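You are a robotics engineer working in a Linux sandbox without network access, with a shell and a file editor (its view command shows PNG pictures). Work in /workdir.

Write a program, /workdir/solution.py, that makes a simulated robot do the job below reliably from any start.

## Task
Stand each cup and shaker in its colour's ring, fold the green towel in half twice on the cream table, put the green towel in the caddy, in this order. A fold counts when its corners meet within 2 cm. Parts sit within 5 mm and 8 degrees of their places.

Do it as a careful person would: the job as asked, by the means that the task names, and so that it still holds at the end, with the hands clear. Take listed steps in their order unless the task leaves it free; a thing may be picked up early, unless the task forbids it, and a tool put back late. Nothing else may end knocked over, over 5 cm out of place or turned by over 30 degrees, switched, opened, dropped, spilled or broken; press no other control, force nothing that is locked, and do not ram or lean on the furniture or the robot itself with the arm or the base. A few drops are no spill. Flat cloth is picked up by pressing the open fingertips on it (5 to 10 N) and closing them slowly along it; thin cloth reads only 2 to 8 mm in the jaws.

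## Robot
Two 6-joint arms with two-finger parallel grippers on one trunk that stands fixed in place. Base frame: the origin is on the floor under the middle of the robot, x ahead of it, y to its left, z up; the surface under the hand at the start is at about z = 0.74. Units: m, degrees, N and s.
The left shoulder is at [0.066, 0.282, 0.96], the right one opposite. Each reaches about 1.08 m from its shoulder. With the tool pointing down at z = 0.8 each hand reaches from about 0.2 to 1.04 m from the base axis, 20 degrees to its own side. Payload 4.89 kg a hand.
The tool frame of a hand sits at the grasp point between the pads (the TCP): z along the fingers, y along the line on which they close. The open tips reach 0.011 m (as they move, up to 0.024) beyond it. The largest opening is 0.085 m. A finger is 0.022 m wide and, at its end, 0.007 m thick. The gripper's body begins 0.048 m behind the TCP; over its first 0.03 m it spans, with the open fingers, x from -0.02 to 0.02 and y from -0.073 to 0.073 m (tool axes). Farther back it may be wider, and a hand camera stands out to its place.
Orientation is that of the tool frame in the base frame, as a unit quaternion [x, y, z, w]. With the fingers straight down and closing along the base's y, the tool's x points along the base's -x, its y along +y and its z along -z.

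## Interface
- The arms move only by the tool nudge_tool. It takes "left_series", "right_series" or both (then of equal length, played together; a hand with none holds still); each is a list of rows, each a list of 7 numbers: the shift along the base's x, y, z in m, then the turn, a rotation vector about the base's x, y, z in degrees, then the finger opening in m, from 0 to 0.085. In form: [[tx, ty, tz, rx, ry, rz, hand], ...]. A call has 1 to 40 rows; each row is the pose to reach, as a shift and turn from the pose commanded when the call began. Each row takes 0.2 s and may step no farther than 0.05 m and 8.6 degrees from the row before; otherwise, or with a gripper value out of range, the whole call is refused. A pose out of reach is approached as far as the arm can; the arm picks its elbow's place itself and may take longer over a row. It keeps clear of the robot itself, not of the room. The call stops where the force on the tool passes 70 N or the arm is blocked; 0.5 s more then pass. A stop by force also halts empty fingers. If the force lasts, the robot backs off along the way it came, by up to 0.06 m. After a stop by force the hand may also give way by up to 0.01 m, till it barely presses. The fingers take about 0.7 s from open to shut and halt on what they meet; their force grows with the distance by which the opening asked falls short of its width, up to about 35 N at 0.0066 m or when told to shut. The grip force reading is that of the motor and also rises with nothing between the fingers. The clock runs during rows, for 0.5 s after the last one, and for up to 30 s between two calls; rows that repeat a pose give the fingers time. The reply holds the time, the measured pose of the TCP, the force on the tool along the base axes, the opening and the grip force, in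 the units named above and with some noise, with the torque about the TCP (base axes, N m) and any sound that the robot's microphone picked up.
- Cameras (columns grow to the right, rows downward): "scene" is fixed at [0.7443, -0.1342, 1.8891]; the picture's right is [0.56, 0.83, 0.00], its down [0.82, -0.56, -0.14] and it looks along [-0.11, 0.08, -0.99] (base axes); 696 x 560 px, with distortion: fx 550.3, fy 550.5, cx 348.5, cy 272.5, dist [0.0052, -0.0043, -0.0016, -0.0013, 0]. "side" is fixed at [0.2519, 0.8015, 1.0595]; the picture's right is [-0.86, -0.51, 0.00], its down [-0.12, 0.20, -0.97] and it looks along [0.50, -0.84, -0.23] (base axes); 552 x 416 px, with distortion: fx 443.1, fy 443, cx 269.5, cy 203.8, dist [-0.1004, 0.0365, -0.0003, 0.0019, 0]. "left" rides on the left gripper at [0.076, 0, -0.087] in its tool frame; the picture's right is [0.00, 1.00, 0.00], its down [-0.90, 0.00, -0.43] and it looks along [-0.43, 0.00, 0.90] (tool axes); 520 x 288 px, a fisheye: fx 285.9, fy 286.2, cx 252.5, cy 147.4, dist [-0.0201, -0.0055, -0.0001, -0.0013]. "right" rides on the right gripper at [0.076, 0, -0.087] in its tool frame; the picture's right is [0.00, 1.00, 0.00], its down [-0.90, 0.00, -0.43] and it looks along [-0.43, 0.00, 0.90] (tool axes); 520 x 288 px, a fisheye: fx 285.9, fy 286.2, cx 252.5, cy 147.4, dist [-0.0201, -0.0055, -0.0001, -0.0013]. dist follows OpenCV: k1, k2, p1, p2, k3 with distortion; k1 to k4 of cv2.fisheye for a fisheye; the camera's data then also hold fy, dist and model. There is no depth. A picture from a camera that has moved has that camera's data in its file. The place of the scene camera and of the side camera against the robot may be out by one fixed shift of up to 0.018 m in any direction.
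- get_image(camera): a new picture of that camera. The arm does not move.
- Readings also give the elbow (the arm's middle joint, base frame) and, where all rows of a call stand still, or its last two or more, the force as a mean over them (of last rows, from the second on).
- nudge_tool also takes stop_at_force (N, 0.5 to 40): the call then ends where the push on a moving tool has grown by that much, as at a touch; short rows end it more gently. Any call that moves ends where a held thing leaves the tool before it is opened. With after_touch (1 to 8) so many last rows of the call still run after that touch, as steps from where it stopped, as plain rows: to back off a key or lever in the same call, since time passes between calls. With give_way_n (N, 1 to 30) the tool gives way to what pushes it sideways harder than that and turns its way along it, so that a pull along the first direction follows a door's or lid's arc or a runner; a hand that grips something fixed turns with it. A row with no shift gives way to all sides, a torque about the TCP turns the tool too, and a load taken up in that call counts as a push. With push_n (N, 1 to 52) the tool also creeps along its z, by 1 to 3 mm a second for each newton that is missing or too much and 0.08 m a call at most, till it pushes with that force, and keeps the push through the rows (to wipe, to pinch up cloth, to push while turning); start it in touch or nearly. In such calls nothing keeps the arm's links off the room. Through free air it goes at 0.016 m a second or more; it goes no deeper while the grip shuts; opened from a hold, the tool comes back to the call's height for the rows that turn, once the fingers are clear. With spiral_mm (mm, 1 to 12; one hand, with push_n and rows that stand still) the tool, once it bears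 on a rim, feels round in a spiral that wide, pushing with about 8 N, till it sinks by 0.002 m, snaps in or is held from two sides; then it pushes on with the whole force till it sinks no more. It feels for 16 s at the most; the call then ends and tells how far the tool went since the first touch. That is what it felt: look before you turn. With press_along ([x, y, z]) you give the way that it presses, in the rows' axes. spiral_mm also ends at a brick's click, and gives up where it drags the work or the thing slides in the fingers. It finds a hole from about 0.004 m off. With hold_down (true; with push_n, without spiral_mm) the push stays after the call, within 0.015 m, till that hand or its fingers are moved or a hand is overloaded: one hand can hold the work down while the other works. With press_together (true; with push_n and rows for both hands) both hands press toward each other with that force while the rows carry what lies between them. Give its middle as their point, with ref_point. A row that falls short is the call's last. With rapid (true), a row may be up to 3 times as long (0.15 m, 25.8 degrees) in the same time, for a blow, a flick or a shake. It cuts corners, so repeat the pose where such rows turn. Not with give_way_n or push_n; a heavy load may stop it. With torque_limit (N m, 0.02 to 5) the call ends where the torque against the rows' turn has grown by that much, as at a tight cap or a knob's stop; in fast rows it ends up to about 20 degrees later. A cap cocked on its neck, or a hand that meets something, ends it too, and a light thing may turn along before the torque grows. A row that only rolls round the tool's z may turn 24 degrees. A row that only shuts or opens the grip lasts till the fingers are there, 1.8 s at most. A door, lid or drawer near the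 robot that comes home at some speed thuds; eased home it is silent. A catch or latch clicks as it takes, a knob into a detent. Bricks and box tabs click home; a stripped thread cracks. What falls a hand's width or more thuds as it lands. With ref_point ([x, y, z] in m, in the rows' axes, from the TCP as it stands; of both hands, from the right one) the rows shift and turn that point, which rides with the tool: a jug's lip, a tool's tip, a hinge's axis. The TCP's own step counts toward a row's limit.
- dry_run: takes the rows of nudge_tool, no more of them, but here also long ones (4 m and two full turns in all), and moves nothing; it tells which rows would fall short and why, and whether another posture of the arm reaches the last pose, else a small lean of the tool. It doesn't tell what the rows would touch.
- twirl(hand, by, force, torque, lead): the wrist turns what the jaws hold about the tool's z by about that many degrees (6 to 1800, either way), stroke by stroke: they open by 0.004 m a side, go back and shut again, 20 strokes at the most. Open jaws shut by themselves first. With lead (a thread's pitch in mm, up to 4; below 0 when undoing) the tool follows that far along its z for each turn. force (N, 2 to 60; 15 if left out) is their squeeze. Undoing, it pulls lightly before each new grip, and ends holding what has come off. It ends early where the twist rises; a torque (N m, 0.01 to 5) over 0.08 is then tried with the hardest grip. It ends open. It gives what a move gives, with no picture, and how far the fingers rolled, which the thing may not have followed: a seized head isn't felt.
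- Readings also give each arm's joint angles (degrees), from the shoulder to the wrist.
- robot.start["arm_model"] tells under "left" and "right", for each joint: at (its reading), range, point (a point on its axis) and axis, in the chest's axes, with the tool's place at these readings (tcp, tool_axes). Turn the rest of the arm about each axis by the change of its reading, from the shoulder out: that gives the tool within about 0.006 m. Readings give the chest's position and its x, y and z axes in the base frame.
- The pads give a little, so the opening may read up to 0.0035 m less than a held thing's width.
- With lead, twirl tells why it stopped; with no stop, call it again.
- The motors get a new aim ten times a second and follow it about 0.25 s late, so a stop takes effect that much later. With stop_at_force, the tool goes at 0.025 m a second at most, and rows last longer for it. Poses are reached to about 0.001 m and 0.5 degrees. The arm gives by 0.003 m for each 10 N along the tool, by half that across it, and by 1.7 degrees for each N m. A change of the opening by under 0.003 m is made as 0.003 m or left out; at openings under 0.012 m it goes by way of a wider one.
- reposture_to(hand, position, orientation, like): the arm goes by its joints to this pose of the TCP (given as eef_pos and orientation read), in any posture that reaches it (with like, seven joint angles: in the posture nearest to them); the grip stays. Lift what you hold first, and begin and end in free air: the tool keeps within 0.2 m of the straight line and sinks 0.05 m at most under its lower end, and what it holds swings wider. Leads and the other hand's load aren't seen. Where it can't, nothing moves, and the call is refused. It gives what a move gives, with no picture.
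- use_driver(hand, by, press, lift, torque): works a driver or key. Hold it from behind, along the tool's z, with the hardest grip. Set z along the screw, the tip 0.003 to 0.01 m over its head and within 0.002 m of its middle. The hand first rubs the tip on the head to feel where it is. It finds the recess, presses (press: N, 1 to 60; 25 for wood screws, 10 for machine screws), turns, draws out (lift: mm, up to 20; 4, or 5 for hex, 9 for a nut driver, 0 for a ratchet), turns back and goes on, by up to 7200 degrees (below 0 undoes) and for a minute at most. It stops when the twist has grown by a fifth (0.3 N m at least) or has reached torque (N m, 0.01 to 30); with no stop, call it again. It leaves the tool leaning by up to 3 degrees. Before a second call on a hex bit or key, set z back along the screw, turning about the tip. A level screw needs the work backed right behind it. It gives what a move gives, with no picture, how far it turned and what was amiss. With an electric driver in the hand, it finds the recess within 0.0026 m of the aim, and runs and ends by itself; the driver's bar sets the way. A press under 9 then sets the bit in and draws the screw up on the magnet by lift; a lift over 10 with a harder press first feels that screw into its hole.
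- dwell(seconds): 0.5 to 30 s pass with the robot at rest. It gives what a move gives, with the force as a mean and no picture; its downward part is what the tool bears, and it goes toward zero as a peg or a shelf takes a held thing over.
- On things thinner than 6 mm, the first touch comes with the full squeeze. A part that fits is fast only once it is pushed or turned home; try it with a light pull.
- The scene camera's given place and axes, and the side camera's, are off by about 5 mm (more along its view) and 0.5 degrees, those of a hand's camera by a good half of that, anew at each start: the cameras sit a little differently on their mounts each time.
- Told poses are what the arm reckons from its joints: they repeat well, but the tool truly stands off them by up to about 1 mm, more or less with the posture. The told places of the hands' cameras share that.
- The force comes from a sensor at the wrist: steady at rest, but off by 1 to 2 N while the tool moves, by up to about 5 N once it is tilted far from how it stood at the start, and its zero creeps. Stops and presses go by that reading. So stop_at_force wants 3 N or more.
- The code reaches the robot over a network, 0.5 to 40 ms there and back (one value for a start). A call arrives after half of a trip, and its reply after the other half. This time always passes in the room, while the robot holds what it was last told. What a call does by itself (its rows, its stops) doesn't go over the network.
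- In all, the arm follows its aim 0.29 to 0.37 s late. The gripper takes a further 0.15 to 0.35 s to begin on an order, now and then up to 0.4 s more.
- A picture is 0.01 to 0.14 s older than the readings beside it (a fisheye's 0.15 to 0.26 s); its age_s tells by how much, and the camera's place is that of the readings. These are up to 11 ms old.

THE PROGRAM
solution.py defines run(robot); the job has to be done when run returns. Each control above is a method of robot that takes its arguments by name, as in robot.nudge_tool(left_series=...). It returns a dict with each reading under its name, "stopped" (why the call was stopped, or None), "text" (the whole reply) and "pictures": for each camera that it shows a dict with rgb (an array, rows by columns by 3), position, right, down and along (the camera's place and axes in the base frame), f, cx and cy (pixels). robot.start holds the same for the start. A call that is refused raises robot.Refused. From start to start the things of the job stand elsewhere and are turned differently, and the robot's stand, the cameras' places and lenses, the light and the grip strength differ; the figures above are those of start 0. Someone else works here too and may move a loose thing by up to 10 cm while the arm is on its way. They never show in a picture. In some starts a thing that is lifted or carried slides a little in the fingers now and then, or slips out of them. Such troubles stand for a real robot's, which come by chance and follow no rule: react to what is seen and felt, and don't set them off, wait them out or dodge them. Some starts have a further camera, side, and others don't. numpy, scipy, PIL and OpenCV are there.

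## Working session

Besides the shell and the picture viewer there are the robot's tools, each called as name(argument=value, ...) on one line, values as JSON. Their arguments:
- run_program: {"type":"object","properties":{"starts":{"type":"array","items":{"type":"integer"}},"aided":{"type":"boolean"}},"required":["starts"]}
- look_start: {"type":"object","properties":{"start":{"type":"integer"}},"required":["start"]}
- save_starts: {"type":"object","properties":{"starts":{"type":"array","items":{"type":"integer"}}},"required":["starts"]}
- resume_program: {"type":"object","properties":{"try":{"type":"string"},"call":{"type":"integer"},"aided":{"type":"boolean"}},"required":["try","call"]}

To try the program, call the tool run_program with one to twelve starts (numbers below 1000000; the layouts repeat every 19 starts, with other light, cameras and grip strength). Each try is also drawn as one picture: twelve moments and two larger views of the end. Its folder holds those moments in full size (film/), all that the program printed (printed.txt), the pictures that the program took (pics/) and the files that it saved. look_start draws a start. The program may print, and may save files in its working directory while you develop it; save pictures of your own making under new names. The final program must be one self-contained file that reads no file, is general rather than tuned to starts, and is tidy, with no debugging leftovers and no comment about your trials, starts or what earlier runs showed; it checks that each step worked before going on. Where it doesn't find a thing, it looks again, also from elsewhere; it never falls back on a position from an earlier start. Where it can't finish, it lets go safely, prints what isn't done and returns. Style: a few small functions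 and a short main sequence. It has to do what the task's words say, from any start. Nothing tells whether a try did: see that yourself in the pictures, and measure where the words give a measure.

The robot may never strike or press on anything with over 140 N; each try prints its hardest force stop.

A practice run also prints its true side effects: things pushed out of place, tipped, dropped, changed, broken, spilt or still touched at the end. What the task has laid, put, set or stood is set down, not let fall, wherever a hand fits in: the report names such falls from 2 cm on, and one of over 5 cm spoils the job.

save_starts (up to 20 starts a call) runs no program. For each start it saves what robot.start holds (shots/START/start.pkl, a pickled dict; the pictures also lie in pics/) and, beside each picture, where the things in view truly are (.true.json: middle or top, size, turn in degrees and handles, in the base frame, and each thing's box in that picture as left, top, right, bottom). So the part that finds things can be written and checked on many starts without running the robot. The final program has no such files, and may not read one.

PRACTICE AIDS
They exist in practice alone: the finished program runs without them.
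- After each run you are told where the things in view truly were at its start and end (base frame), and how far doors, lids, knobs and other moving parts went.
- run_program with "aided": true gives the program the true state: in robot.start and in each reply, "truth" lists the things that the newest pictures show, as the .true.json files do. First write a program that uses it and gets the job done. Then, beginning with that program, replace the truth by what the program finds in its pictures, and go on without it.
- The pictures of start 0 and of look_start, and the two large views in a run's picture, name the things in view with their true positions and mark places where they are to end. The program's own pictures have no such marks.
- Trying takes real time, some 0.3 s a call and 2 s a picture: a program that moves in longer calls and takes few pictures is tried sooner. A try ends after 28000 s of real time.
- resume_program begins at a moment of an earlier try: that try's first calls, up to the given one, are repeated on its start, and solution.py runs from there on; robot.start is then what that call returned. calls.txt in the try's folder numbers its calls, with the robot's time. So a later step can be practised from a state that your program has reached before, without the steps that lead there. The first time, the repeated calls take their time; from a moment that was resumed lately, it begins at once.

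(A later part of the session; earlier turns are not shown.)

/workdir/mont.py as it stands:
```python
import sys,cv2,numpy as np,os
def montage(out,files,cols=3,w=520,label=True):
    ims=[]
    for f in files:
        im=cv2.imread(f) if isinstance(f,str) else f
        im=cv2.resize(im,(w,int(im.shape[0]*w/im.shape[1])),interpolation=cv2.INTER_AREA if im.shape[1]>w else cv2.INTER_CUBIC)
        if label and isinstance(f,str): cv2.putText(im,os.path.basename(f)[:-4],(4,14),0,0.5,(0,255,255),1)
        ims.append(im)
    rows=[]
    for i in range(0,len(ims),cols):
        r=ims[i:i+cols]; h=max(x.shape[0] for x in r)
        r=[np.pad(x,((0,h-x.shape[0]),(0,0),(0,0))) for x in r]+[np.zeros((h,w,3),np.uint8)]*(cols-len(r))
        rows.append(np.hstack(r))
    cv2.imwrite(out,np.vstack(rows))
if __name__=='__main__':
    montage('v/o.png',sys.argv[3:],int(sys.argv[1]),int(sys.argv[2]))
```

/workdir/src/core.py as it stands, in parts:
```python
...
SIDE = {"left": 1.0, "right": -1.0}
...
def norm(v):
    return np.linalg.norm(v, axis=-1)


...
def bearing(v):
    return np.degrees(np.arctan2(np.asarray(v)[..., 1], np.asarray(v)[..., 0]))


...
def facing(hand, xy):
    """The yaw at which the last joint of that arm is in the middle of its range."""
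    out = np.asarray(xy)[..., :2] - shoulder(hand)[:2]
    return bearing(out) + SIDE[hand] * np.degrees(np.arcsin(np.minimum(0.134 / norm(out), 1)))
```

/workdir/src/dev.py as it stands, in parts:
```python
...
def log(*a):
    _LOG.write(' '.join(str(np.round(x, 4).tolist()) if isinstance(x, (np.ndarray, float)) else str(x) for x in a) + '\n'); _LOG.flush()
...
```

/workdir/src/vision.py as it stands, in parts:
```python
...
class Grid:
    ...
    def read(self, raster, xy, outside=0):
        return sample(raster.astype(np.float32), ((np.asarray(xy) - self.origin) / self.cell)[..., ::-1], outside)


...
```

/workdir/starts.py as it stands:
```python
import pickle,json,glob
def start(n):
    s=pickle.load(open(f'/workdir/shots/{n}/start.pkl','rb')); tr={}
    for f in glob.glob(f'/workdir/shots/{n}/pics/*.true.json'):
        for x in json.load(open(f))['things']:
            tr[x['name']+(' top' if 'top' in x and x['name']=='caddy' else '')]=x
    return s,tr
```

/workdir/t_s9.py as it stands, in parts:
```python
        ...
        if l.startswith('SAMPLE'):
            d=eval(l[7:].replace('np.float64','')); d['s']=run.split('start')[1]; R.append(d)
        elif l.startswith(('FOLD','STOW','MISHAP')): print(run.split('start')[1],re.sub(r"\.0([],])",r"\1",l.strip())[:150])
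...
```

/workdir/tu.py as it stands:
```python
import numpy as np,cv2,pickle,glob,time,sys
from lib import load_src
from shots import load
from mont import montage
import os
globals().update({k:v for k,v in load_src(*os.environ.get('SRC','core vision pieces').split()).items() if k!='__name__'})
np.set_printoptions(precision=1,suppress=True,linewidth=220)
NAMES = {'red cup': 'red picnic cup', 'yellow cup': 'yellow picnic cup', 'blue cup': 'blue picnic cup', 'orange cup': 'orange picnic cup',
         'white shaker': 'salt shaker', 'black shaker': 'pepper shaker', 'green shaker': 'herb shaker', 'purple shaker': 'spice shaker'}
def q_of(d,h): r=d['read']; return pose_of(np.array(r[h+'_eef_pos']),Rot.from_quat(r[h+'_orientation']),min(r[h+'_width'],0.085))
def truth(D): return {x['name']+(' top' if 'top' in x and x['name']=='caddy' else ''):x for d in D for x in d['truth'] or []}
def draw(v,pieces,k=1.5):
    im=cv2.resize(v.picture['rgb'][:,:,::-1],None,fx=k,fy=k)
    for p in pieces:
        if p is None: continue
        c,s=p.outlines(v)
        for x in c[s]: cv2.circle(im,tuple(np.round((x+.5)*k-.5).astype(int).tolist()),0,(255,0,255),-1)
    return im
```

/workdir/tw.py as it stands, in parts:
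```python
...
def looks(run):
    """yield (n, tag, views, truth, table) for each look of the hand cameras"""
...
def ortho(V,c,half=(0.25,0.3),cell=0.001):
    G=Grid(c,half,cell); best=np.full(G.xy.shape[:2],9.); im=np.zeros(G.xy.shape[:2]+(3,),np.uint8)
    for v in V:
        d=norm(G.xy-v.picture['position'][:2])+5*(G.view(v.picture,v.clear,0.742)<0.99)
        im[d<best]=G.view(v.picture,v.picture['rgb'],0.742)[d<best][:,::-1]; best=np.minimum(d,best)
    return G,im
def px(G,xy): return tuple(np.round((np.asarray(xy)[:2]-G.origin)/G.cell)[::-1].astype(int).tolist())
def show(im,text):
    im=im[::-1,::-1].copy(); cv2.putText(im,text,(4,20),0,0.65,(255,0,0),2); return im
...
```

```bash
cd /workdir; grep -h "SAMPLE" runs/015_start*/log.txt | sed 's/SAMPLE //; s/np.float64//g' | cut -c1-330 | awk '{gsub(/\x27/,""); print}' | head -70; grep -h "FOLD\|STOW" runs/015_start*/log.txt | cut -c1-200
```

```text
{style: (0.015, 0.05, 7), span: (-0.383), finish: out, stroke: 0.12, way: 0.0, lean: 50, widths: [3.0, 3.0], hang: [20.0, -20.0, -284.0, -299.0], before: 0.53, off: [57, 4], after: [-93.0, -130.0, -118.0, 6.0], area: 0.78, z: [7.0, 14.0, 16.0, 0.0], n: 146}
{style: (0.015, 0.05, 7), span: (-0.455), finish: dbf, stroke: 0.12, way: 0.0, lean: 50, widths: [3.0, 3.0], hang: [11.0, 2.0, -263.0, -306.0], before: 0.63, off: [4, 13], after: [-11.0, -6.0, 2.0, -28.0], area: 0.17, z: [1.0, 19.0, 0.0, 0.0], n: 226}
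{style: (0.015, 0.05, 3.5), span: (-0.436), finish: out, stroke: 0, way: 0.0, lean: 50, widths: [3.0, 2.0], hang: [10.0, 1.0, -270.0, -301.0], before: 0.57, off: [3, 3], after: [-6.0, -64.0, 0.0, -49.0], area: 0.11, z: [0.0, 4.0, 0.0, 0.0], n: 266}
{style: (0.015, 0.05, 3.5), span: (-0.453), finish: plain, stroke: 0, way: 180.0, lean: 0, widths: [2.0, 11.0], hang: [9.0, 5.0, -300.0, -300.0], before: 0.81, off: [4, 4], after: [-2.0, -12.0, -11.0, -7.0], area: 0.95, z: [1.0, 6.0, 5.0, 2.0], n: 314}
{style: (0.011, 0.036, 7), span: (-0.381), finish: out, stroke: 0, way: 0.0, lean: 50, widths: [2.0, 3.0], hang: [12.0, -26.0, -249.0, -288.0], before: 0.49, off: [28, 6], after: [-251.0, -46.0, -74.0, -119.0], area: 0.69, z: [0.0, 0.0, 3.0, 0.0], n: 153}
{style: (0.015, 0.05, 7), span: 0.425, finish: high, stroke: 0.12, way: 0.0, lean: 0, widths: [2.0, 5.0], hang: [6.0, -7.0, -224.0, -280.0], before: 0.69, off: [29, 1], after: [-233.0, -29.0, -68.0, -124.0], area: 0.7, z: [0.0, 2.0, 3.0, 0.0], n: 182}
{style: (0.015, 0.05, 7), span: 0.445, finish: out, stroke: 0, way: 0.0, lean: 0, widths: [3.0, 3.0], hang: [9.0, 1.0, -280.0, -301.0], before: 0.56, off: [16, 11], after: [0.0, -36.0, -8.0, 2.0], area: 0.95, z: [3.0, 0.0, 9.0, 0.0], n: 111}
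{style: (0.011, 0.036, 7), span: 0.425, finish: high, stroke: 0.12, way: 180.0, lean: 0, widths: [2.0, 1.0], hang: [14.0, -15.0, -294.0, -300.0], before: 0.95, off: [2, 8], after: [-36.0, -14.0, 6.0, -5.0], area: 0.98, z: [12.0, 0.0, 0.0, 0.0], n: 137}
{style: (0.011, 0.036, 7), span: 0.425, finish: plain, stroke: 0.12, way: 0.0, lean: 50, widths: [2.0, 10.0], hang: [22.0, 4.0, -249.0, -308.0], before: 0.51, off: [3, 39], after: [-24.0, -7.0, 2.0, -30.0], area: 0.92, z: [0.0, 7.0, 4.0, 2.0], n: 275}
{style: (0.015, 0.05, 3.5), span: 0.445, finish: plain, stroke: 0.12, way: 0.0, lean: 0, widths: [2.0, 3.0], hang: [-3.0, -14.0, -283.0, -315.0], before: 0.56, off: [4, 32], after: [-66.0, -74.0, -26.0, -3.0], area: 0.88, z: [0.0, 0.0, 0.0, 0.0], n: 100}
{style: (0.015, 0.05, 3.5), span: 0.425, finish: out, stroke: 0, way: 180.0, lean: 0, widths: [2.0, 2.0], hang: [-1.0, -35.0, -236.0, -304.0], before: 0.88, off: [59, 9], after: [-50.0, -68.0, -47.0, -14.0], area: 0.87, z: [2.0, 0.0, 0.0, 0.0], n: 128}
{style: (0.007, 0.036, 7), span: 0.425, finish: dbf, stroke: 0, way: 0.0, lean: 50, widths: [2.0, 1.0], hang: [14.0, 12.0, -265.0, -312.0], before: 0.59, off: [21, 11], after: [-16.0, -129.0, -37.0, 2.0], area: 0.88, z: [0.0, 12.0, 0.0, 0.0], n: 223}
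{style: (0.011, 0.036, 7), span: (-0.392), finish: plain, stroke: 0, way: 180.0, lean: 0, widths: [3.0, 2.0], hang: [-2.0, -44.0, -237.0, -288.0], before: 0.88, off: [60, 10], after: [-48.0, -138.0, -104.0, -29.0], area: 0.8, z: [0.0, 0.0, 0.0, 0.0], n: 257}
{style: (0.011, 0.036, 7), span: 0.425, finish: out, stroke: 0.12, way: 0.0, lean: 0, widths: [4.0, 2.0], hang: [4.0, -13.0, -274.0, -281.0], before: 0.59, off: [32, 13], after: [-13.0, -97.0, -58.0, -17.0], area: 0.86, z: [2.0, 0.0, 0.0, 10.0], n: 343}
{style: (0.015, 0.05, 7), span: (-0.413), finish: high, stroke: 0.12, way: 0.0, lean: 0, widths: [2.0, 2.0], hang: [-3.0, -37.0, -282.0, -315.0], before: 0.55, off: [4, 51], after: [-46.0, -15.0, -53.0, -81.0], area: 0.91, z: [0.0, 0.0, 0.0, 11.0], n: 127}
{style: (0.007, 0.036, 7), span: 0.445, finish: out, stroke: 0, way: 180.0, lean: 0, widths: [2.0, 3.0], hang: [-13.0, -18.0, -271.0, -271.0], before: 0.91, off: [25, 17], after: [-43.0, -35.0, -20.0, -47.0], area: 0.93, z: [0.0, 0.0, 0.0, 14.0], n: 161}
{style: (0.015, 0.05, 3.5), span: (-0.445), finish: high, stroke: 0, way: 0.0, lean: 0, widths: [2.0, 2.0], hang: [13.0, -1.0, -253.0, -264.0], before: 0.93, off: [5, 9], after: [-41.0, -25.0, -12.0, -42.0], area: 0.9, z: [0.0, 0.0, 0.0, 17.0], n: 193}
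{style: (0.007, 0.036, 7), span: 0.425, finish: out, stroke: 0, way: 180.0, lean: 0, widths: [2.0, 1.0], hang: [0.0, -241.0, -358.0, -358.0], before: 0.9, off: [13, 34], after: [-292.0, -29.0, -218.0, -112.0], area: 0.38, z: [14.0, 0.0, 0.0, 5.0], n: 227}
{style: (0.015, 0.05, 3.5), span: 0.425, finish: high, stroke: 0, way: 0.0, lean: 50, widths: [2.0, 8.0], hang: [7.0, -15.0, -279.0, -281.0], before: 0.59, off: [24, 21], after: [-16.0, -78.0, -39.0, -87.0], area: 0.85, z: [0.0, 0.0, 0.0, 0.0], n: 341}
{style: (0.015, 0.05, 7), span: 0.445, finish: dbf, stroke: 0, way: 0.0, lean: 0, widths: [2.0, 3.0], hang: [12.0, -18.0, -289.0, -302.0], before: 0.58, off: [29, 6], after: [-22.0, -53.0, 1.0, -32.0], area: 0.82, z: [3.0, 0.0, 1.0, 0.0], n: 79}
{style: (0.015, 0.05, 3.5), span: 0.445, finish: dbf, stroke: 0.12, way: 180.0, lean: 0, widths: [2.0, 2.0], hang: [15.0, -3.0, -277.0, -289.0], before: 0.82, off: [2, 3], after: [5.0, -29.0, -14.0, -2.0], area: 0.95, z: [3.0, 0.0, 14.0, 0.0], n: 107}
{style: (0.015, 0.05, 3.5), span: (-0.448), finish: dbf, stroke: 0.12, way: 0.0, lean: 50, widths: [2.0, 2.0], hang: [26.0, 9.0, -286.0, -293.0], before: 0.95, off: [3, 2], after: [-16.0, -14.0, 4.0, -1.0], area: 0.96, z: [14.0, 14.0, 7.0, 0.0], n: 138}
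{style: (0.015, 0.05, 7), span: 0.425, finish: dbf, stroke: 0, way: 180.0, lean: 0, widths: [2.0, 2.0], hang: [15.0, -1.0, -271.0, -293.0], before: 0.96, off: [1, 1], after: [1.0, -31.0, -33.0, 3.0], area: 0.97, z: [7.0, 10.0, 15.0, 0.0], n: 166}
{style: (0.011, 0.036, 7), span: 0.425, finish: plain, stroke: 0.12, way: 0.0, lean: 50, widths: [2.0, 3.0], hang: [14.0, 12.0, -272.0, -304.0], before: 0.97, off: [2, 2], after: [-18.0, -50.0, 1.0, 3.0], area: 0.92, z: [7.0, 14.0, 9.0, 0.0], n: 200}
{style: (0.007, 0.036, 7), span: (-0.462), finish: out, stroke: 0, way: 0.0, lean: 50, widths: [2.0, 1.0], hang: [-9.0, -11.0, -255.0, -318.0], before: 0.59, off: [17, 43], after: [-32.0, -12.0, -3.0, -40.0], area: 0.94, z: [4.0, 0.0, 6.0, 0.0], n: 289}
{style: (0.015, 0.05, 3.5), span: 0.425, finish: plain, stroke: 0, way: 180.0, lean: 0, widths: [3.0, 2.0], hang: [-1.0, -2.0, -284.0, -285.0], before: 0.94, off: [2, 4], after: [-24.0, -25.0, -32.0, -19.0], area: 0.91, z: [4.0, 0.0, 8.0, 0.0], n: 314}
{style: (0.015, 0.05, 7), span: 0.425, finish: plain, stroke: 0, way: 0.0, lean: 0, widths: [3.0, 2.0], hang: [26.0, -19.0, -285.0, -300.0], before: 0.91, off: [13, 1], after: [-36.0, -18.0, 2.0, -3.0], area: 0.94, z: [20.0, 0.0, 1.0, 0.0], n: 341}
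{style: (0.007, 0.036, 7), span: 0.445, finish: plain, stroke: 0, way: 180.0, lean: 0, widths: [2.0, 2.0], hang: [11.0, -10.0, -290.0, -291.0], before: 0.94, off: [1, 4], after: [-13.0, -16.0, -16.0, -2.0], area: 0.98, z: [6.0, 0.0, 12.0, 0.0], n: 368}
{style: (0.011, 0.036, 7), span: 0.445, finish: high, stroke: 0.12, way: 0.0, lean: 0, widths: [8.0, 3.0], hang: [1.0, -19.0, -286.0, -289.0], before: 0.52, off: [4, 11], after: [-14.0, -9.0, 3.0, -13.0], area: 0.97, z: [22.0, 0.0, 0.0, 0.0], n: 84}
{style: (0.011, 0.036, 7), span: 0.445, finish: plain, stroke: 0.12, way: 180.0, lean: 0, widths: [2.0, 2.0], hang: [8.0, -15.0, -263.0, -304.0], before: 0.97, off: [5, 2], after: [-5.0, -2.0, -10.0, -19.0], area: 0.95, z: [16.0, 0.0, 10.0, 0.0], n: 116}
{style: (0.015, 0.05, 3.5), span: (-0.462), finish: plain, stroke: 0.12, way: 0.0, lean: 50, widths: [32.0, 3.0], hang: [11.0, -286.0, -342.0, -358.0], before: 0.95, off: [2, 76], after: [-270.0, -23.0, -189.0, -8.0], area: 0.36, z: [18.0, 7.0, 12.0, 0.0], n: 156}
{style: (0.011, 0.036, 7), span: 0.445, finish: high, stroke: 0.12, way: 0.0, lean: 50, widths: [2.0, 4.0], hang: [22.0, 11.0, -267.0, -300.0], before: 0.54, off: [15, 4], after: [0.0, -96.0, -7.0, -4.0], area: 0.45, z: [1.0, 0.0, 0.0, 0.0], n: 83}
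{style: (0.007, 0.036, 7), span: 0.425, finish: plain, stroke: 0, way: 180.0, lean: 0, widths: [2.0, 2.0], hang: [16.0, 10.0, -277.0, -288.0], before: 0.83, off: [5, 2], after: [-4.0, -63.0, -24.0, -1.0], area: 0.96, z: [6.0, 0.0, 19.0, 2.0], n: 127}
{style: (0.015, 0.05, 7), span: (-0.414), finish: high, stroke: 0.12, way: 0.0, lean: 50, widths: [3.0, 2.0], hang: [11.0, 6.0, -281.0, -286.0], before: 0.56, off: [6, 40], after: [-39.0, -48.0, -59.0, -78.0], area: 0.49, z: [1.0, 0.0, 9.0, 0.0], n: 307}
{style: (0.007, 0.036, 7), span: (-0.444), finish: plain, stroke: 0, way: 180.0, lean: 0, widths: [2.0, 3.0], hang: [11.0, -13.0, -255.0, -265.0], before: 0.78, off: [40, 3], after: [2.0, -35.0, -56.0, -80.0], area: 0.86, z: [4.0, 2.0, 15.0, 0.0], n: 346}
{style: (0.011, 0.036, 7), span: (-0.437), finish: high, stroke: 0, way: 0.0, lean: 50, widths: [4.0, 2.0], hang: [-2.0, -14.0, -225.0, -294.0], before: 0.52, off: [60, 10], after: [-31.0, -109.0, -28.0, -96.0], area: 0.52, z: [8.0, 0.0, 0.0, 0.0], n: 278}
{style: (0.011, 0.036, 7), span: (-0.434), finish: out, stroke: 0, way: 0.0, lean: 50, widths: [3.0, 2.0], hang: [-1.0, -16.0, -259.0, -277.0], before: 0.86, off: [27, 12], after: [1.0, 1.0, -25.0, -23.0], area: 0.98, z: [0.0, 0.0, 0.0, 0.0], n: 328}
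{style: (0.007, 0.036, 7), span: 0.445, finish: high, stroke: 0, way: 0.0, lean: 50, widths: [2.0, 2.0], hang: [4.0, -67.0, -245.0, -267.0], before: 0.57, off: [88, 9], after: [-58.0, -174.0, -151.0, -89.0], area: 0.74, z: [13.0, 0.0, 2.0, 0.0], n: 209}
{style: (0.015, 0.05, 3.5), span: (-0.423), finish: high, stroke: 0, way: 0.0, lean: 0, widths: [2.0, 4.0], hang: [23.0, 12.0, -164.0, -298.0], before: 0.59, off: [12, 4], after: [-92.0, -178.0, -5.0, -62.0], area: 0.77, z: [5.0, 0.0, 4.0, 1.0], n: 145}
{style: (0.011, 0.036, 7), span: 0.425, finish: high, stroke: 0.12, way: 0.0, lean: 50, widths: [2.0, 2.0], hang: [3.0, -14.0, -277.0, -305.0], before: 0.56, off: [4, 12], after: [-25.0, -9.0, 3.0, -19.0], area: 0.49, z: [10.0, 3.0, 0.0, 3.0], n: 269}
{style: (0.015, 0.05, 7), span: (-0.454), finish: out, stroke: 0, way: 180.0, lean: 0, widths: [2.0, 3.0], hang: [15.0, 4.0, -291.0, -298.0], before: 0.9, off: [3, 5], after: [-1.0, -4.0, -12.0, -9.0], area: 0.94, z: [3.0, 3.0, 10.0, 3.0], n: 317}
{style: (0.015, 0.05, 3.5), span: 0.425, finish: dbf, stroke: 0, way: 0.0, lean: 50, widths: [2.0, 2.0], hang: [1.0, -19.0, -286.0, -302.0], before: 0.5, off: [57, 4], after: [-13.0, -58.0, -82.0, -26.0], area: 0.35, z: [2.0, 0.0, 44.0, 0.0], n: 215}
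{style: (0.011, 0.036, 7), span: 0.425, finish: dbf, stroke: 0.12, way: 0.0, lean: 50, widths: [2.0, 2.0], hang: [12.0, -58.0, -297.0, -299.0], before: 0.49, off: [61, 4], after: [-29.0, -92.0, -86.0, -24.0], area: 0.78, z: [8.0, 1.0, 19.0, 0.0], n: 262}
{style: (0.007, 0.036, 7), span: 0.425, finish: out, stroke: 0, way: 180.0, lean: 0, widths: [1.0, 2.0], hang: [23.0, -9.0, -295.0, -318.0], before: 0.78, off: [4, 18], after: [0.0, -23.0, -9.0, 5.0], area: 0.98, z: [6.0, 10.0, 17.0, 0.0], n: 290}
FOLD 0 {'way': 315, 'opening': 0.03, 'inset': 0.018, 'stroke': 0.0} [-5.0, 44.0, 3.0, 14.0]
FOLD 1 {'way': 0, 'opening': 0.035, 'inset': 0.03, 'stroke': 0.0} [17.0, 62.0, 27.0, -34.0, -64.0, -74.0, 18.0, 46.0]
STOW [51.0, 65.0, -36.0, -32.0, -64.0, -86.0, 50.0, 52.0]
FOLD 0 {'way': 315, 'opening': 0.04, 'inset': 0.018, 'stroke': 0.0} [-1.0, 30.0, -1.0, 9.0]
FOLD 1 {'way': 0, 'opening': 0.035, 'inset': 0.03, 'stroke': 0.0} [28.0, 60.0, 31.0, -46.0, -75.0, -61.0, 15.0, 46.0]
STOW [48.0, 66.0, -43.0, -53.0, -53.0, -79.0, 46.0, 65.0]
FOLD 0 {'way': 315, 'opening': 0.04, 'inset': 0.018, 'stroke': 0.0} [4.0, 6.0, 2.0, 9.0]
FOLD 1 {'way': 0, 'opening': 0.05, 'inset': 0.03, 'stroke': 0.0} [37.0, -5.0, -2.0, -19.0, -17.0, 4.0, -17.0, 18.0]
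STOW [0.0, -5.0, -6.0, -15.0, -7.0, 4.0, 12.0, 15.0]
```

```bash
cd /workdir; cat t_trail.py tw.py shots.py; sed -n 1,45p runs/015_start3/log.txt | cut -c1-210
```

```text
from tw import *
ims=[]
for run in sorted(sum((glob.glob('runs/'+g) for g in sys.argv[1:]),[])):
    for n,tag,cams,views,tr,T in looks(run):
        if 'take_tail' in tag:
            t=tr.get('green towel'); V=views(); c=np.array(t['own_corners'])
            G,im=ortho(V,(c[:,:2].max(0)+c[:,:2].min(0))/2,(0.16,0.3))
            for k,p in enumerate(c): cv2.circle(im,px(G,p),5,[(0,0,255),(0,255,255),(255,0,0),(255,0,255)][k],2)
            ims.append(show(im,f"{run[5:]} z{np.round((c[:,2]-.74)*1e3).astype(int).tolist()}")); break
montage('v/o.png',ims,4,490)
import os; os.environ.setdefault('SRC','core vision pieces move room cloth')
from tu import *
from starts import start
def looks(run):
    """yield (n, tag, views, truth, table) for each look of the hand cameras"""
    import re
    D=load(run); n=int(run.split('start')[1]); 
    if os.path.exists(run+'/room.pkl'): T,W,M=pickle.load(open(run+'/room.pkl','rb'))
    else:
        s,t=start(n); P=s['pictures']; T=find_table(P['scene']); W=table_colours(P,T)
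        M={h:find_mount([P[h]],[pose_of(np.array(s[h+'_eef_pos']),Rot.from_quat(s[h+'_orientation']),0.085)]) for h in HANDS}
        pickle.dump((T,W,M),open(run+'/room.pkl','wb'))
    groups=[]
    for d in D:
        if groups and groups[-1][-1]['n']==d['n']-1: groups[-1].append(d)
        else: groups.append([d])
    for g in groups:
        def views(g=g): return [View(mounted(d['pic'],q_of(d,d['cam']),M[d['cam']]) if d['cam'] in HANDS else d['pic'],W[d['cam']],[q_of(d,h) for h in HANDS]) for d in g]
        yield g[-1]['n'],g[0]['tag'],[d['cam'] for d in g],views,truth(g),T
def ortho(V,c,half=(0.25,0.3),cell=0.001):
    G=Grid(c,half,cell); best=np.full(G.xy.shape[:2],9.); im=np.zeros(G.xy.shape[:2]+(3,),np.uint8)
    for v in V:
        d=norm(G.xy-v.picture['position'][:2])+5*(G.view(v.picture,v.clear,0.742)<0.99)
        im[d<best]=G.view(v.picture,v.picture['rgb'],0.742)[d<best][:,::-1]; best=np.minimum(d,best)
    return G,im
def px(G,xy): return tuple(np.round((np.asarray(xy)[:2]-G.origin)/G.cell)[::-1].astype(int).tolist())
def show(im,text):
    im=im[::-1,::-1].copy(); cv2.putText(im,text,(4,20),0,0.65,(255,0,0),2); return im
if __name__=='__main__':
    ims=[]
    for r in sys.argv[4:]:
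      for run in sorted(glob.glob('runs/'+r)):
        for n,tag,cams,views,tr,T in looks(run):
            if eval(sys.argv[3],dict(n=n,tag=tag,cams=cams,s=int(run.split('start')[1]))):
                t=tr.get('green towel'); V=views()
                try: c=Outline(V,T).centre
                except Mishap: continue
                G,im=ortho(V,c,float(os.environ.get('HALF',0.27)))
                for k,p in enumerate(t['own_corners'] if t else []): cv2.circle(im,px(G,p),4,[(0,0,255),(0,255,255),(255,0,0),(255,0,255)][k],2)
                ims.append(show(im,f"{run.split('start')[1]}#{n} {tag.split('/')[-2] if '/' in tag else tag}"))
    montage('v/o.png',ims,int(sys.argv[1]),int(sys.argv[2])); print(len(ims))
import pickle,sys,cv2,glob,numpy as np
from mont import montage
def load(run):
    out=[]
    try:
        with open(run+'/shots.pkl','rb') as f:
            while True:
                d=pickle.load(f); d['pic']['rgb']=cv2.imdecode(d['pic']['rgb'],1)[:,:,::-1].copy(); out.append(d)
    except (EOFError,FileNotFoundError): pass
    return out
def bgr(d,extra=''):
    im=d['pic']['rgb'][:,:,::-1].copy()
    cv2.putText(im,f"{extra}#{d['n']} {d['tag']}",(4,22),0,0.7,(0,255,255),2); return im
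if __name__=='__main__':
    cols,w=int(sys.argv[1]),int(sys.argv[2]); cond=sys.argv[3]
    ims=[]
    for r in sys.argv[4:]:
        for run in sorted(glob.glob('runs/'+r)):
            for d in load(run):
                if eval(cond,dict(n=d['n'],cam=d['cam'],tag=d['tag'])): ims.append(bgr(d,run.split('start')[1]))
    montage('v/o.png',ims,cols,w); print(len(ims))sed: can't read runs/015_start3/log.txt: No such file or directory
```

```bash
cd /workdir; ls runs | tr '\n' ' '; echo; sed -n 1,50p runs/015_start14/log.txt | cut -c1-200
```

```text
002_start1 003_start0 003_start10 003_start13 003_start3 003_start5 003_start7 004_start1 004_start4 004_start8 005_start1 005_start4 005_start8 006_start0 006_start1 006_start2 006_start3 006_start4 006_start5 006_start6 006_start7 007_start1 008_start1 009_start1 011_start19 011_start21 011_start22 011_start25 011_start30 011_start32 011_start34 011_start35 012_start1 012_start11 012_start12 012_start13 012_start2 012_start6 012_start7 012_start8 013_start1 013_start12 013_start15 013_start2 013_start6 013_start7 013_start8 013_start9 014_start0 014_start1 014_start10 014_start11 014_start2 014_start3 014_start4 014_start5 014_start6 014_start7 014_start8 014_start9 015_start12 015_start13 015_start14 015_start15 015_start16 015_start17 015_start18 015_start19 015_start20 015_start21 015_start27 015_start30 016_start18 017_start18 018_start18 
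#1 nudge t=2.8 real=4   | l [0.42, 0.4239, 0.9997] F[0.6, -0.4, 0.4] w0.0852 | r [0.42, -0.3758, 1.0003] F[0.0, 0.0, 0.1] w0.0852
#2 dwell t=3.8 real=5 {'seconds': 0.5}  | l [0.4201, 0.4239, 0.9997] F[0.5, -0.4, 0.3] w0.0852 | r [0.4201, -0.3758, 1.0002] F[-0.1, -0.2, -0.4] w0.0852
#3 pic scene 
== T/find_towel  
#4 dwell t=5.5 real=9 {'seconds': 0.5}  | l [0.4201, 0.4239, 0.9997] F[0.2, -0.2, 0.3] w0.0852 | r [0.4201, -0.3758, 1.0003] F[0.2, 0.0, -0.1] w0.0852
#5 pic scene T/find_towel [[0.761, 0.041, 0.748], [0.789, -0.111, 0.743], [0.644, -0.105, 0.741], [0.691, 0.13, 0.741]] 0.27
#6 nudge t=9.6 real=16   | l [0.7167, 0.1508, 1.0595] F[0.1, 0.1, 0.1] w0.0852 | r [0.7169, -0.1884, 1.0601] F[-0.3, -0.3, -0.5] w0.0852
#7 dwell t=10.6 real=17 {'seconds': 0.5}  | l [0.7166, 0.1512, 1.0592] F[-0.3, 0.0, 0.4] w0.0852 | r [0.7167, -0.1884, 1.0598] F[0.0, 0.0, -0.3] w0.0852
#8 pic left T/find_towel [[0.761, 0.041, 0.748], [0.789, -0.111, 0.743], [0.644, -0.105, 0.741], [0.691, 0.13, 0.741]] 0.27
#9 pic right T/find_towel [[0.761, 0.041, 0.748], [0.789, -0.111, 0.743], [0.644, -0.105, 0.741], [0.691, 0.13, 0.741]] 0.27
== T/pinch_a_tip   
== T/pinch_a_tip/pinch  {left: } 
#10 nudge t=15.2 real=27   | r [0.4199, -0.3762, 0.9993] F[0.2, 0.1, 0.2] w0.0852
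#11 nudge t=21.4 real=34   | l [0.6842, 0.1074, 0.9046] F[-0.4, 0.2, 0.4] w0.0624
#12 nudge t=22.2 real=36   | l [0.6831, 0.106, 0.8987] F[0.3, 0.1, 0.8] w0.0624
#13 nudge t=23.6 real=38   | l [0.6822, 0.1045, 0.8034] F[-0.4, 0.2, 0.4] w0.0624
#14 nudge t=26.0 real=46 {'stop_at_force': 5}  | l [0.6834, 0.1051, 0.7614] F[0.0, 0.0, 3.8] w0.0628
#15 nudge t=26.8 real=50   | l [0.6844, 0.1048, 0.7608] F[0.5, -0.2, 4.9] w0.0632
#16 nudge t=27.6 real=54   | l [0.6844, 0.1049, 0.7608] F[0.2, 0.2, 5.2] w0.0632
#17 nudge t=30.4 real=66   | l [0.6843, 0.1047, 0.7678] F[1.3, 0.4, 8.8] w0.0020
#18 nudge t=31.2 real=70   | l [0.683, 0.105, 0.7788] F[0.0, 0.5, 0.0] w0.0016
== T/lay_by_diagonal  
== T/lay_by_diagonal/take_tail  left 
#19 nudge t=35.0 real=84   | r [0.4866, -0.381, 1.0009] F[-0.3, -0.1, -0.4] w0.0852
#20 nudge t=37.2 real=98   | l [0.6828, 0.1058, 1.1204] F[-0.2, 0.2, -0.2] w0.0016
#21 nudge t=43.0 real=123   | l [0.4861, 0.0182, 1.2495] F[0.3, 0.6, 0.0] w0.0016
#22 nudge t=44.4 real=130   | l [0.4859, -0.1408, 1.3507] F[1.1, 0.0, 0.5] w0.0016
#23 nudge t=45.6 real=136   | l [0.4857, -0.0604, 1.2697] F[0.3, 0.2, -0.2] w0.0016
#24 nudge t=48.4 real=151   | l [0.487, 0.2189, 0.9804] F[0.1, 0.1, 0.1] w0.0016
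#25 nudge t=50.2 real=162   | l [0.4857, 0.379, 0.8595] F[0.0, -0.5, 0.3] w0.0016
#26 nudge t=52.0 real=168   | r [0.4855, -0.1505, 1.06] F[0.4, -0.4, -0.3] w0.0852
#27 dwell t=53.0 real=172 {'seconds': 0.5}  | l [0.4855, 0.3788, 0.8594] F[0.3, -0.2, 0.0] w0.0016 | r [0.4854, -0.1507, 1.06] F[0.0, -0.4, -0.2] w0.0852
#28 pic right T/lay_by_diagonal/take_tail [[0.456, 0.204, 0.75], [0.598, 0.009, 0.742], [0.485, 0.129, 0.742], [0.512, 0.391, 0.791]] 0.32
== T/lay_by_diagonal/take_tail/pinch  {right: } 
#29 nudge t=55.7 real=184   | r [0.5889, 0.032, 0.8981] F[-0.3, 0.1, 0.0] w0.0624
#30 nudge t=57.1 real=191   | r [0.5888, 0.0318, 0.8028] F[0.0, 0.0, 0.0] w0.0624
#31 nudge t=59.5 real=199 {'stop_at_force': 5}  | r [0.5893, 0.032, 0.7602] F[0.2, -0.1, 1.1] w0.0624
#32 nudge t=60.3 real=202   | r [0.5897, 0.0325, 0.7598] F[-0.5, -0.3, 4.1] w0.0624
#33 nudge t=61.1 real=205   | r [0.5896, 0.0325, 0.7598] F[-0.6, -0.5, 3.9] w0.0624
#34 nudge t=61.9 real=208   | r [0.5895, 0.0324, 0.7596] F[0.0, 0.3, 5.8] w0.0628
#35 nudge t=69.6 real=232   | r [0.5896, 0.0324, 0.7656] F[-0.4, -0.4, 6.6] w0.0029
#36 nudge t=70.4 real=236   | r [0.5891, 0.0323, 0.777] F[0.2, 0.0, -0.5] w0.0029
== T/lay_by_diagonal/stretch  0.575 0.87 0.015 
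#37 nudge t=73.0 real=249   | l [0.4659, 0.1839, 0.8694] F[0.1, 0.6, 0.0] w0.0016 | r [0.4658, -0.162, 0.8708] F[0.0, 0.0, -0.3] w0.0029
#38 nudge t=78.3 real=273 {'stop_at_force': 4} stopped in row 24 (left hand): the force on the tool changed by as much as was asked; the  | l [0.4651, 0.2464, 0.8701] F[0.4, -3.0, 0.3] w0.0016 | r [0.
#39 nudge t=80.0 real=280   | l [0.4664, 0.2389, 0.8701] F[0.1, -1.0, 0.0] w0.0016 | r [0.4653, -0.2175, 0.8699] F[0.2, 0.9, -0.3] w0.0029
=> stretch 0.471
#40 nudge t=83.3 real=296 {'stop_at_force': 8}  | l [0.4665, 0.2394, 0.8] F[0.0, -1.6, 1.2] w0.0016
#41 nudge t=84.6 real=302   | l [0.4666, 0.2394, 0.7999] F[0.0, -0.2, 0.5] w0.0196
#42 nudge t=86.0 real=307   | l [0.4666, 0.2392, 0.9198] F[0.6, 0.7, -0.3] w0.0196
```

```bash
cd /workdir; cat > t_spine.py <<'E'
from tw import *
import re
ims=[]
for run in sorted(sum((glob.glob('runs/'+g) for g in sys.argv[1:]),[])):
    L=open(run+'/log.txt').read().split('\n')
    i=next((i for i,l in enumerate(L) if 'pinch_a_tip/pinch' in l and l.startswith('==')),None)
    if i is None: continue
    c0=np.array(eval(re.search(r'\[\[.*\]\]',[l for l in L[:i] if ' pic ' in l and '[[' in l][-1]).group(0)))
    l=next(l for l in L[i:] if 'stop_at_force' in l); m=re.search(r'\| ([lr]) (\[.*?\])',l); hand={'l':'left','r':'right'}[m.group(1)]; p=np.array(eval(m.group(2)))[:2]
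    k=np.argmin(norm(c0[:,:2]-p)); inw=bearing(p-c0[k,:2]); yaw=inw+180*np.round((facing(hand,p)-inw)/180)
    body=inw+(-90*SIDE[hand]-yaw); lead=np.cos(np.radians(body-90*SIDE[hand]))>0
    for n,tag,cams,views,tr,T in looks(run):
        if 'take_tail' in tag:
            t=tr.get('green towel'); V=views(); c=np.array(t['own_corners'])
            G,im=ortho(V,(c[:,:2].max(0)+c[:,:2].min(0))/2,(0.16,0.3))
            for j,q in enumerate(c): cv2.circle(im,px(G,q),5,[(0,0,255),(0,255,255),(255,0,0),(255,0,255)][j],2)
            ims.append((lead,show(im,f"{run[5:]} k{k} {'SPINE LEADS' if lead else 'tip leads'} {norm(c[k]-c[k-2]):.2f}"))); break
ims.sort(key=lambda x:x[0]); montage('v/o.png',[i for _,i in ims],4,450); print(len(ims))
E
python3 t_spine.py '014*' '015*'
```

```text
24
```

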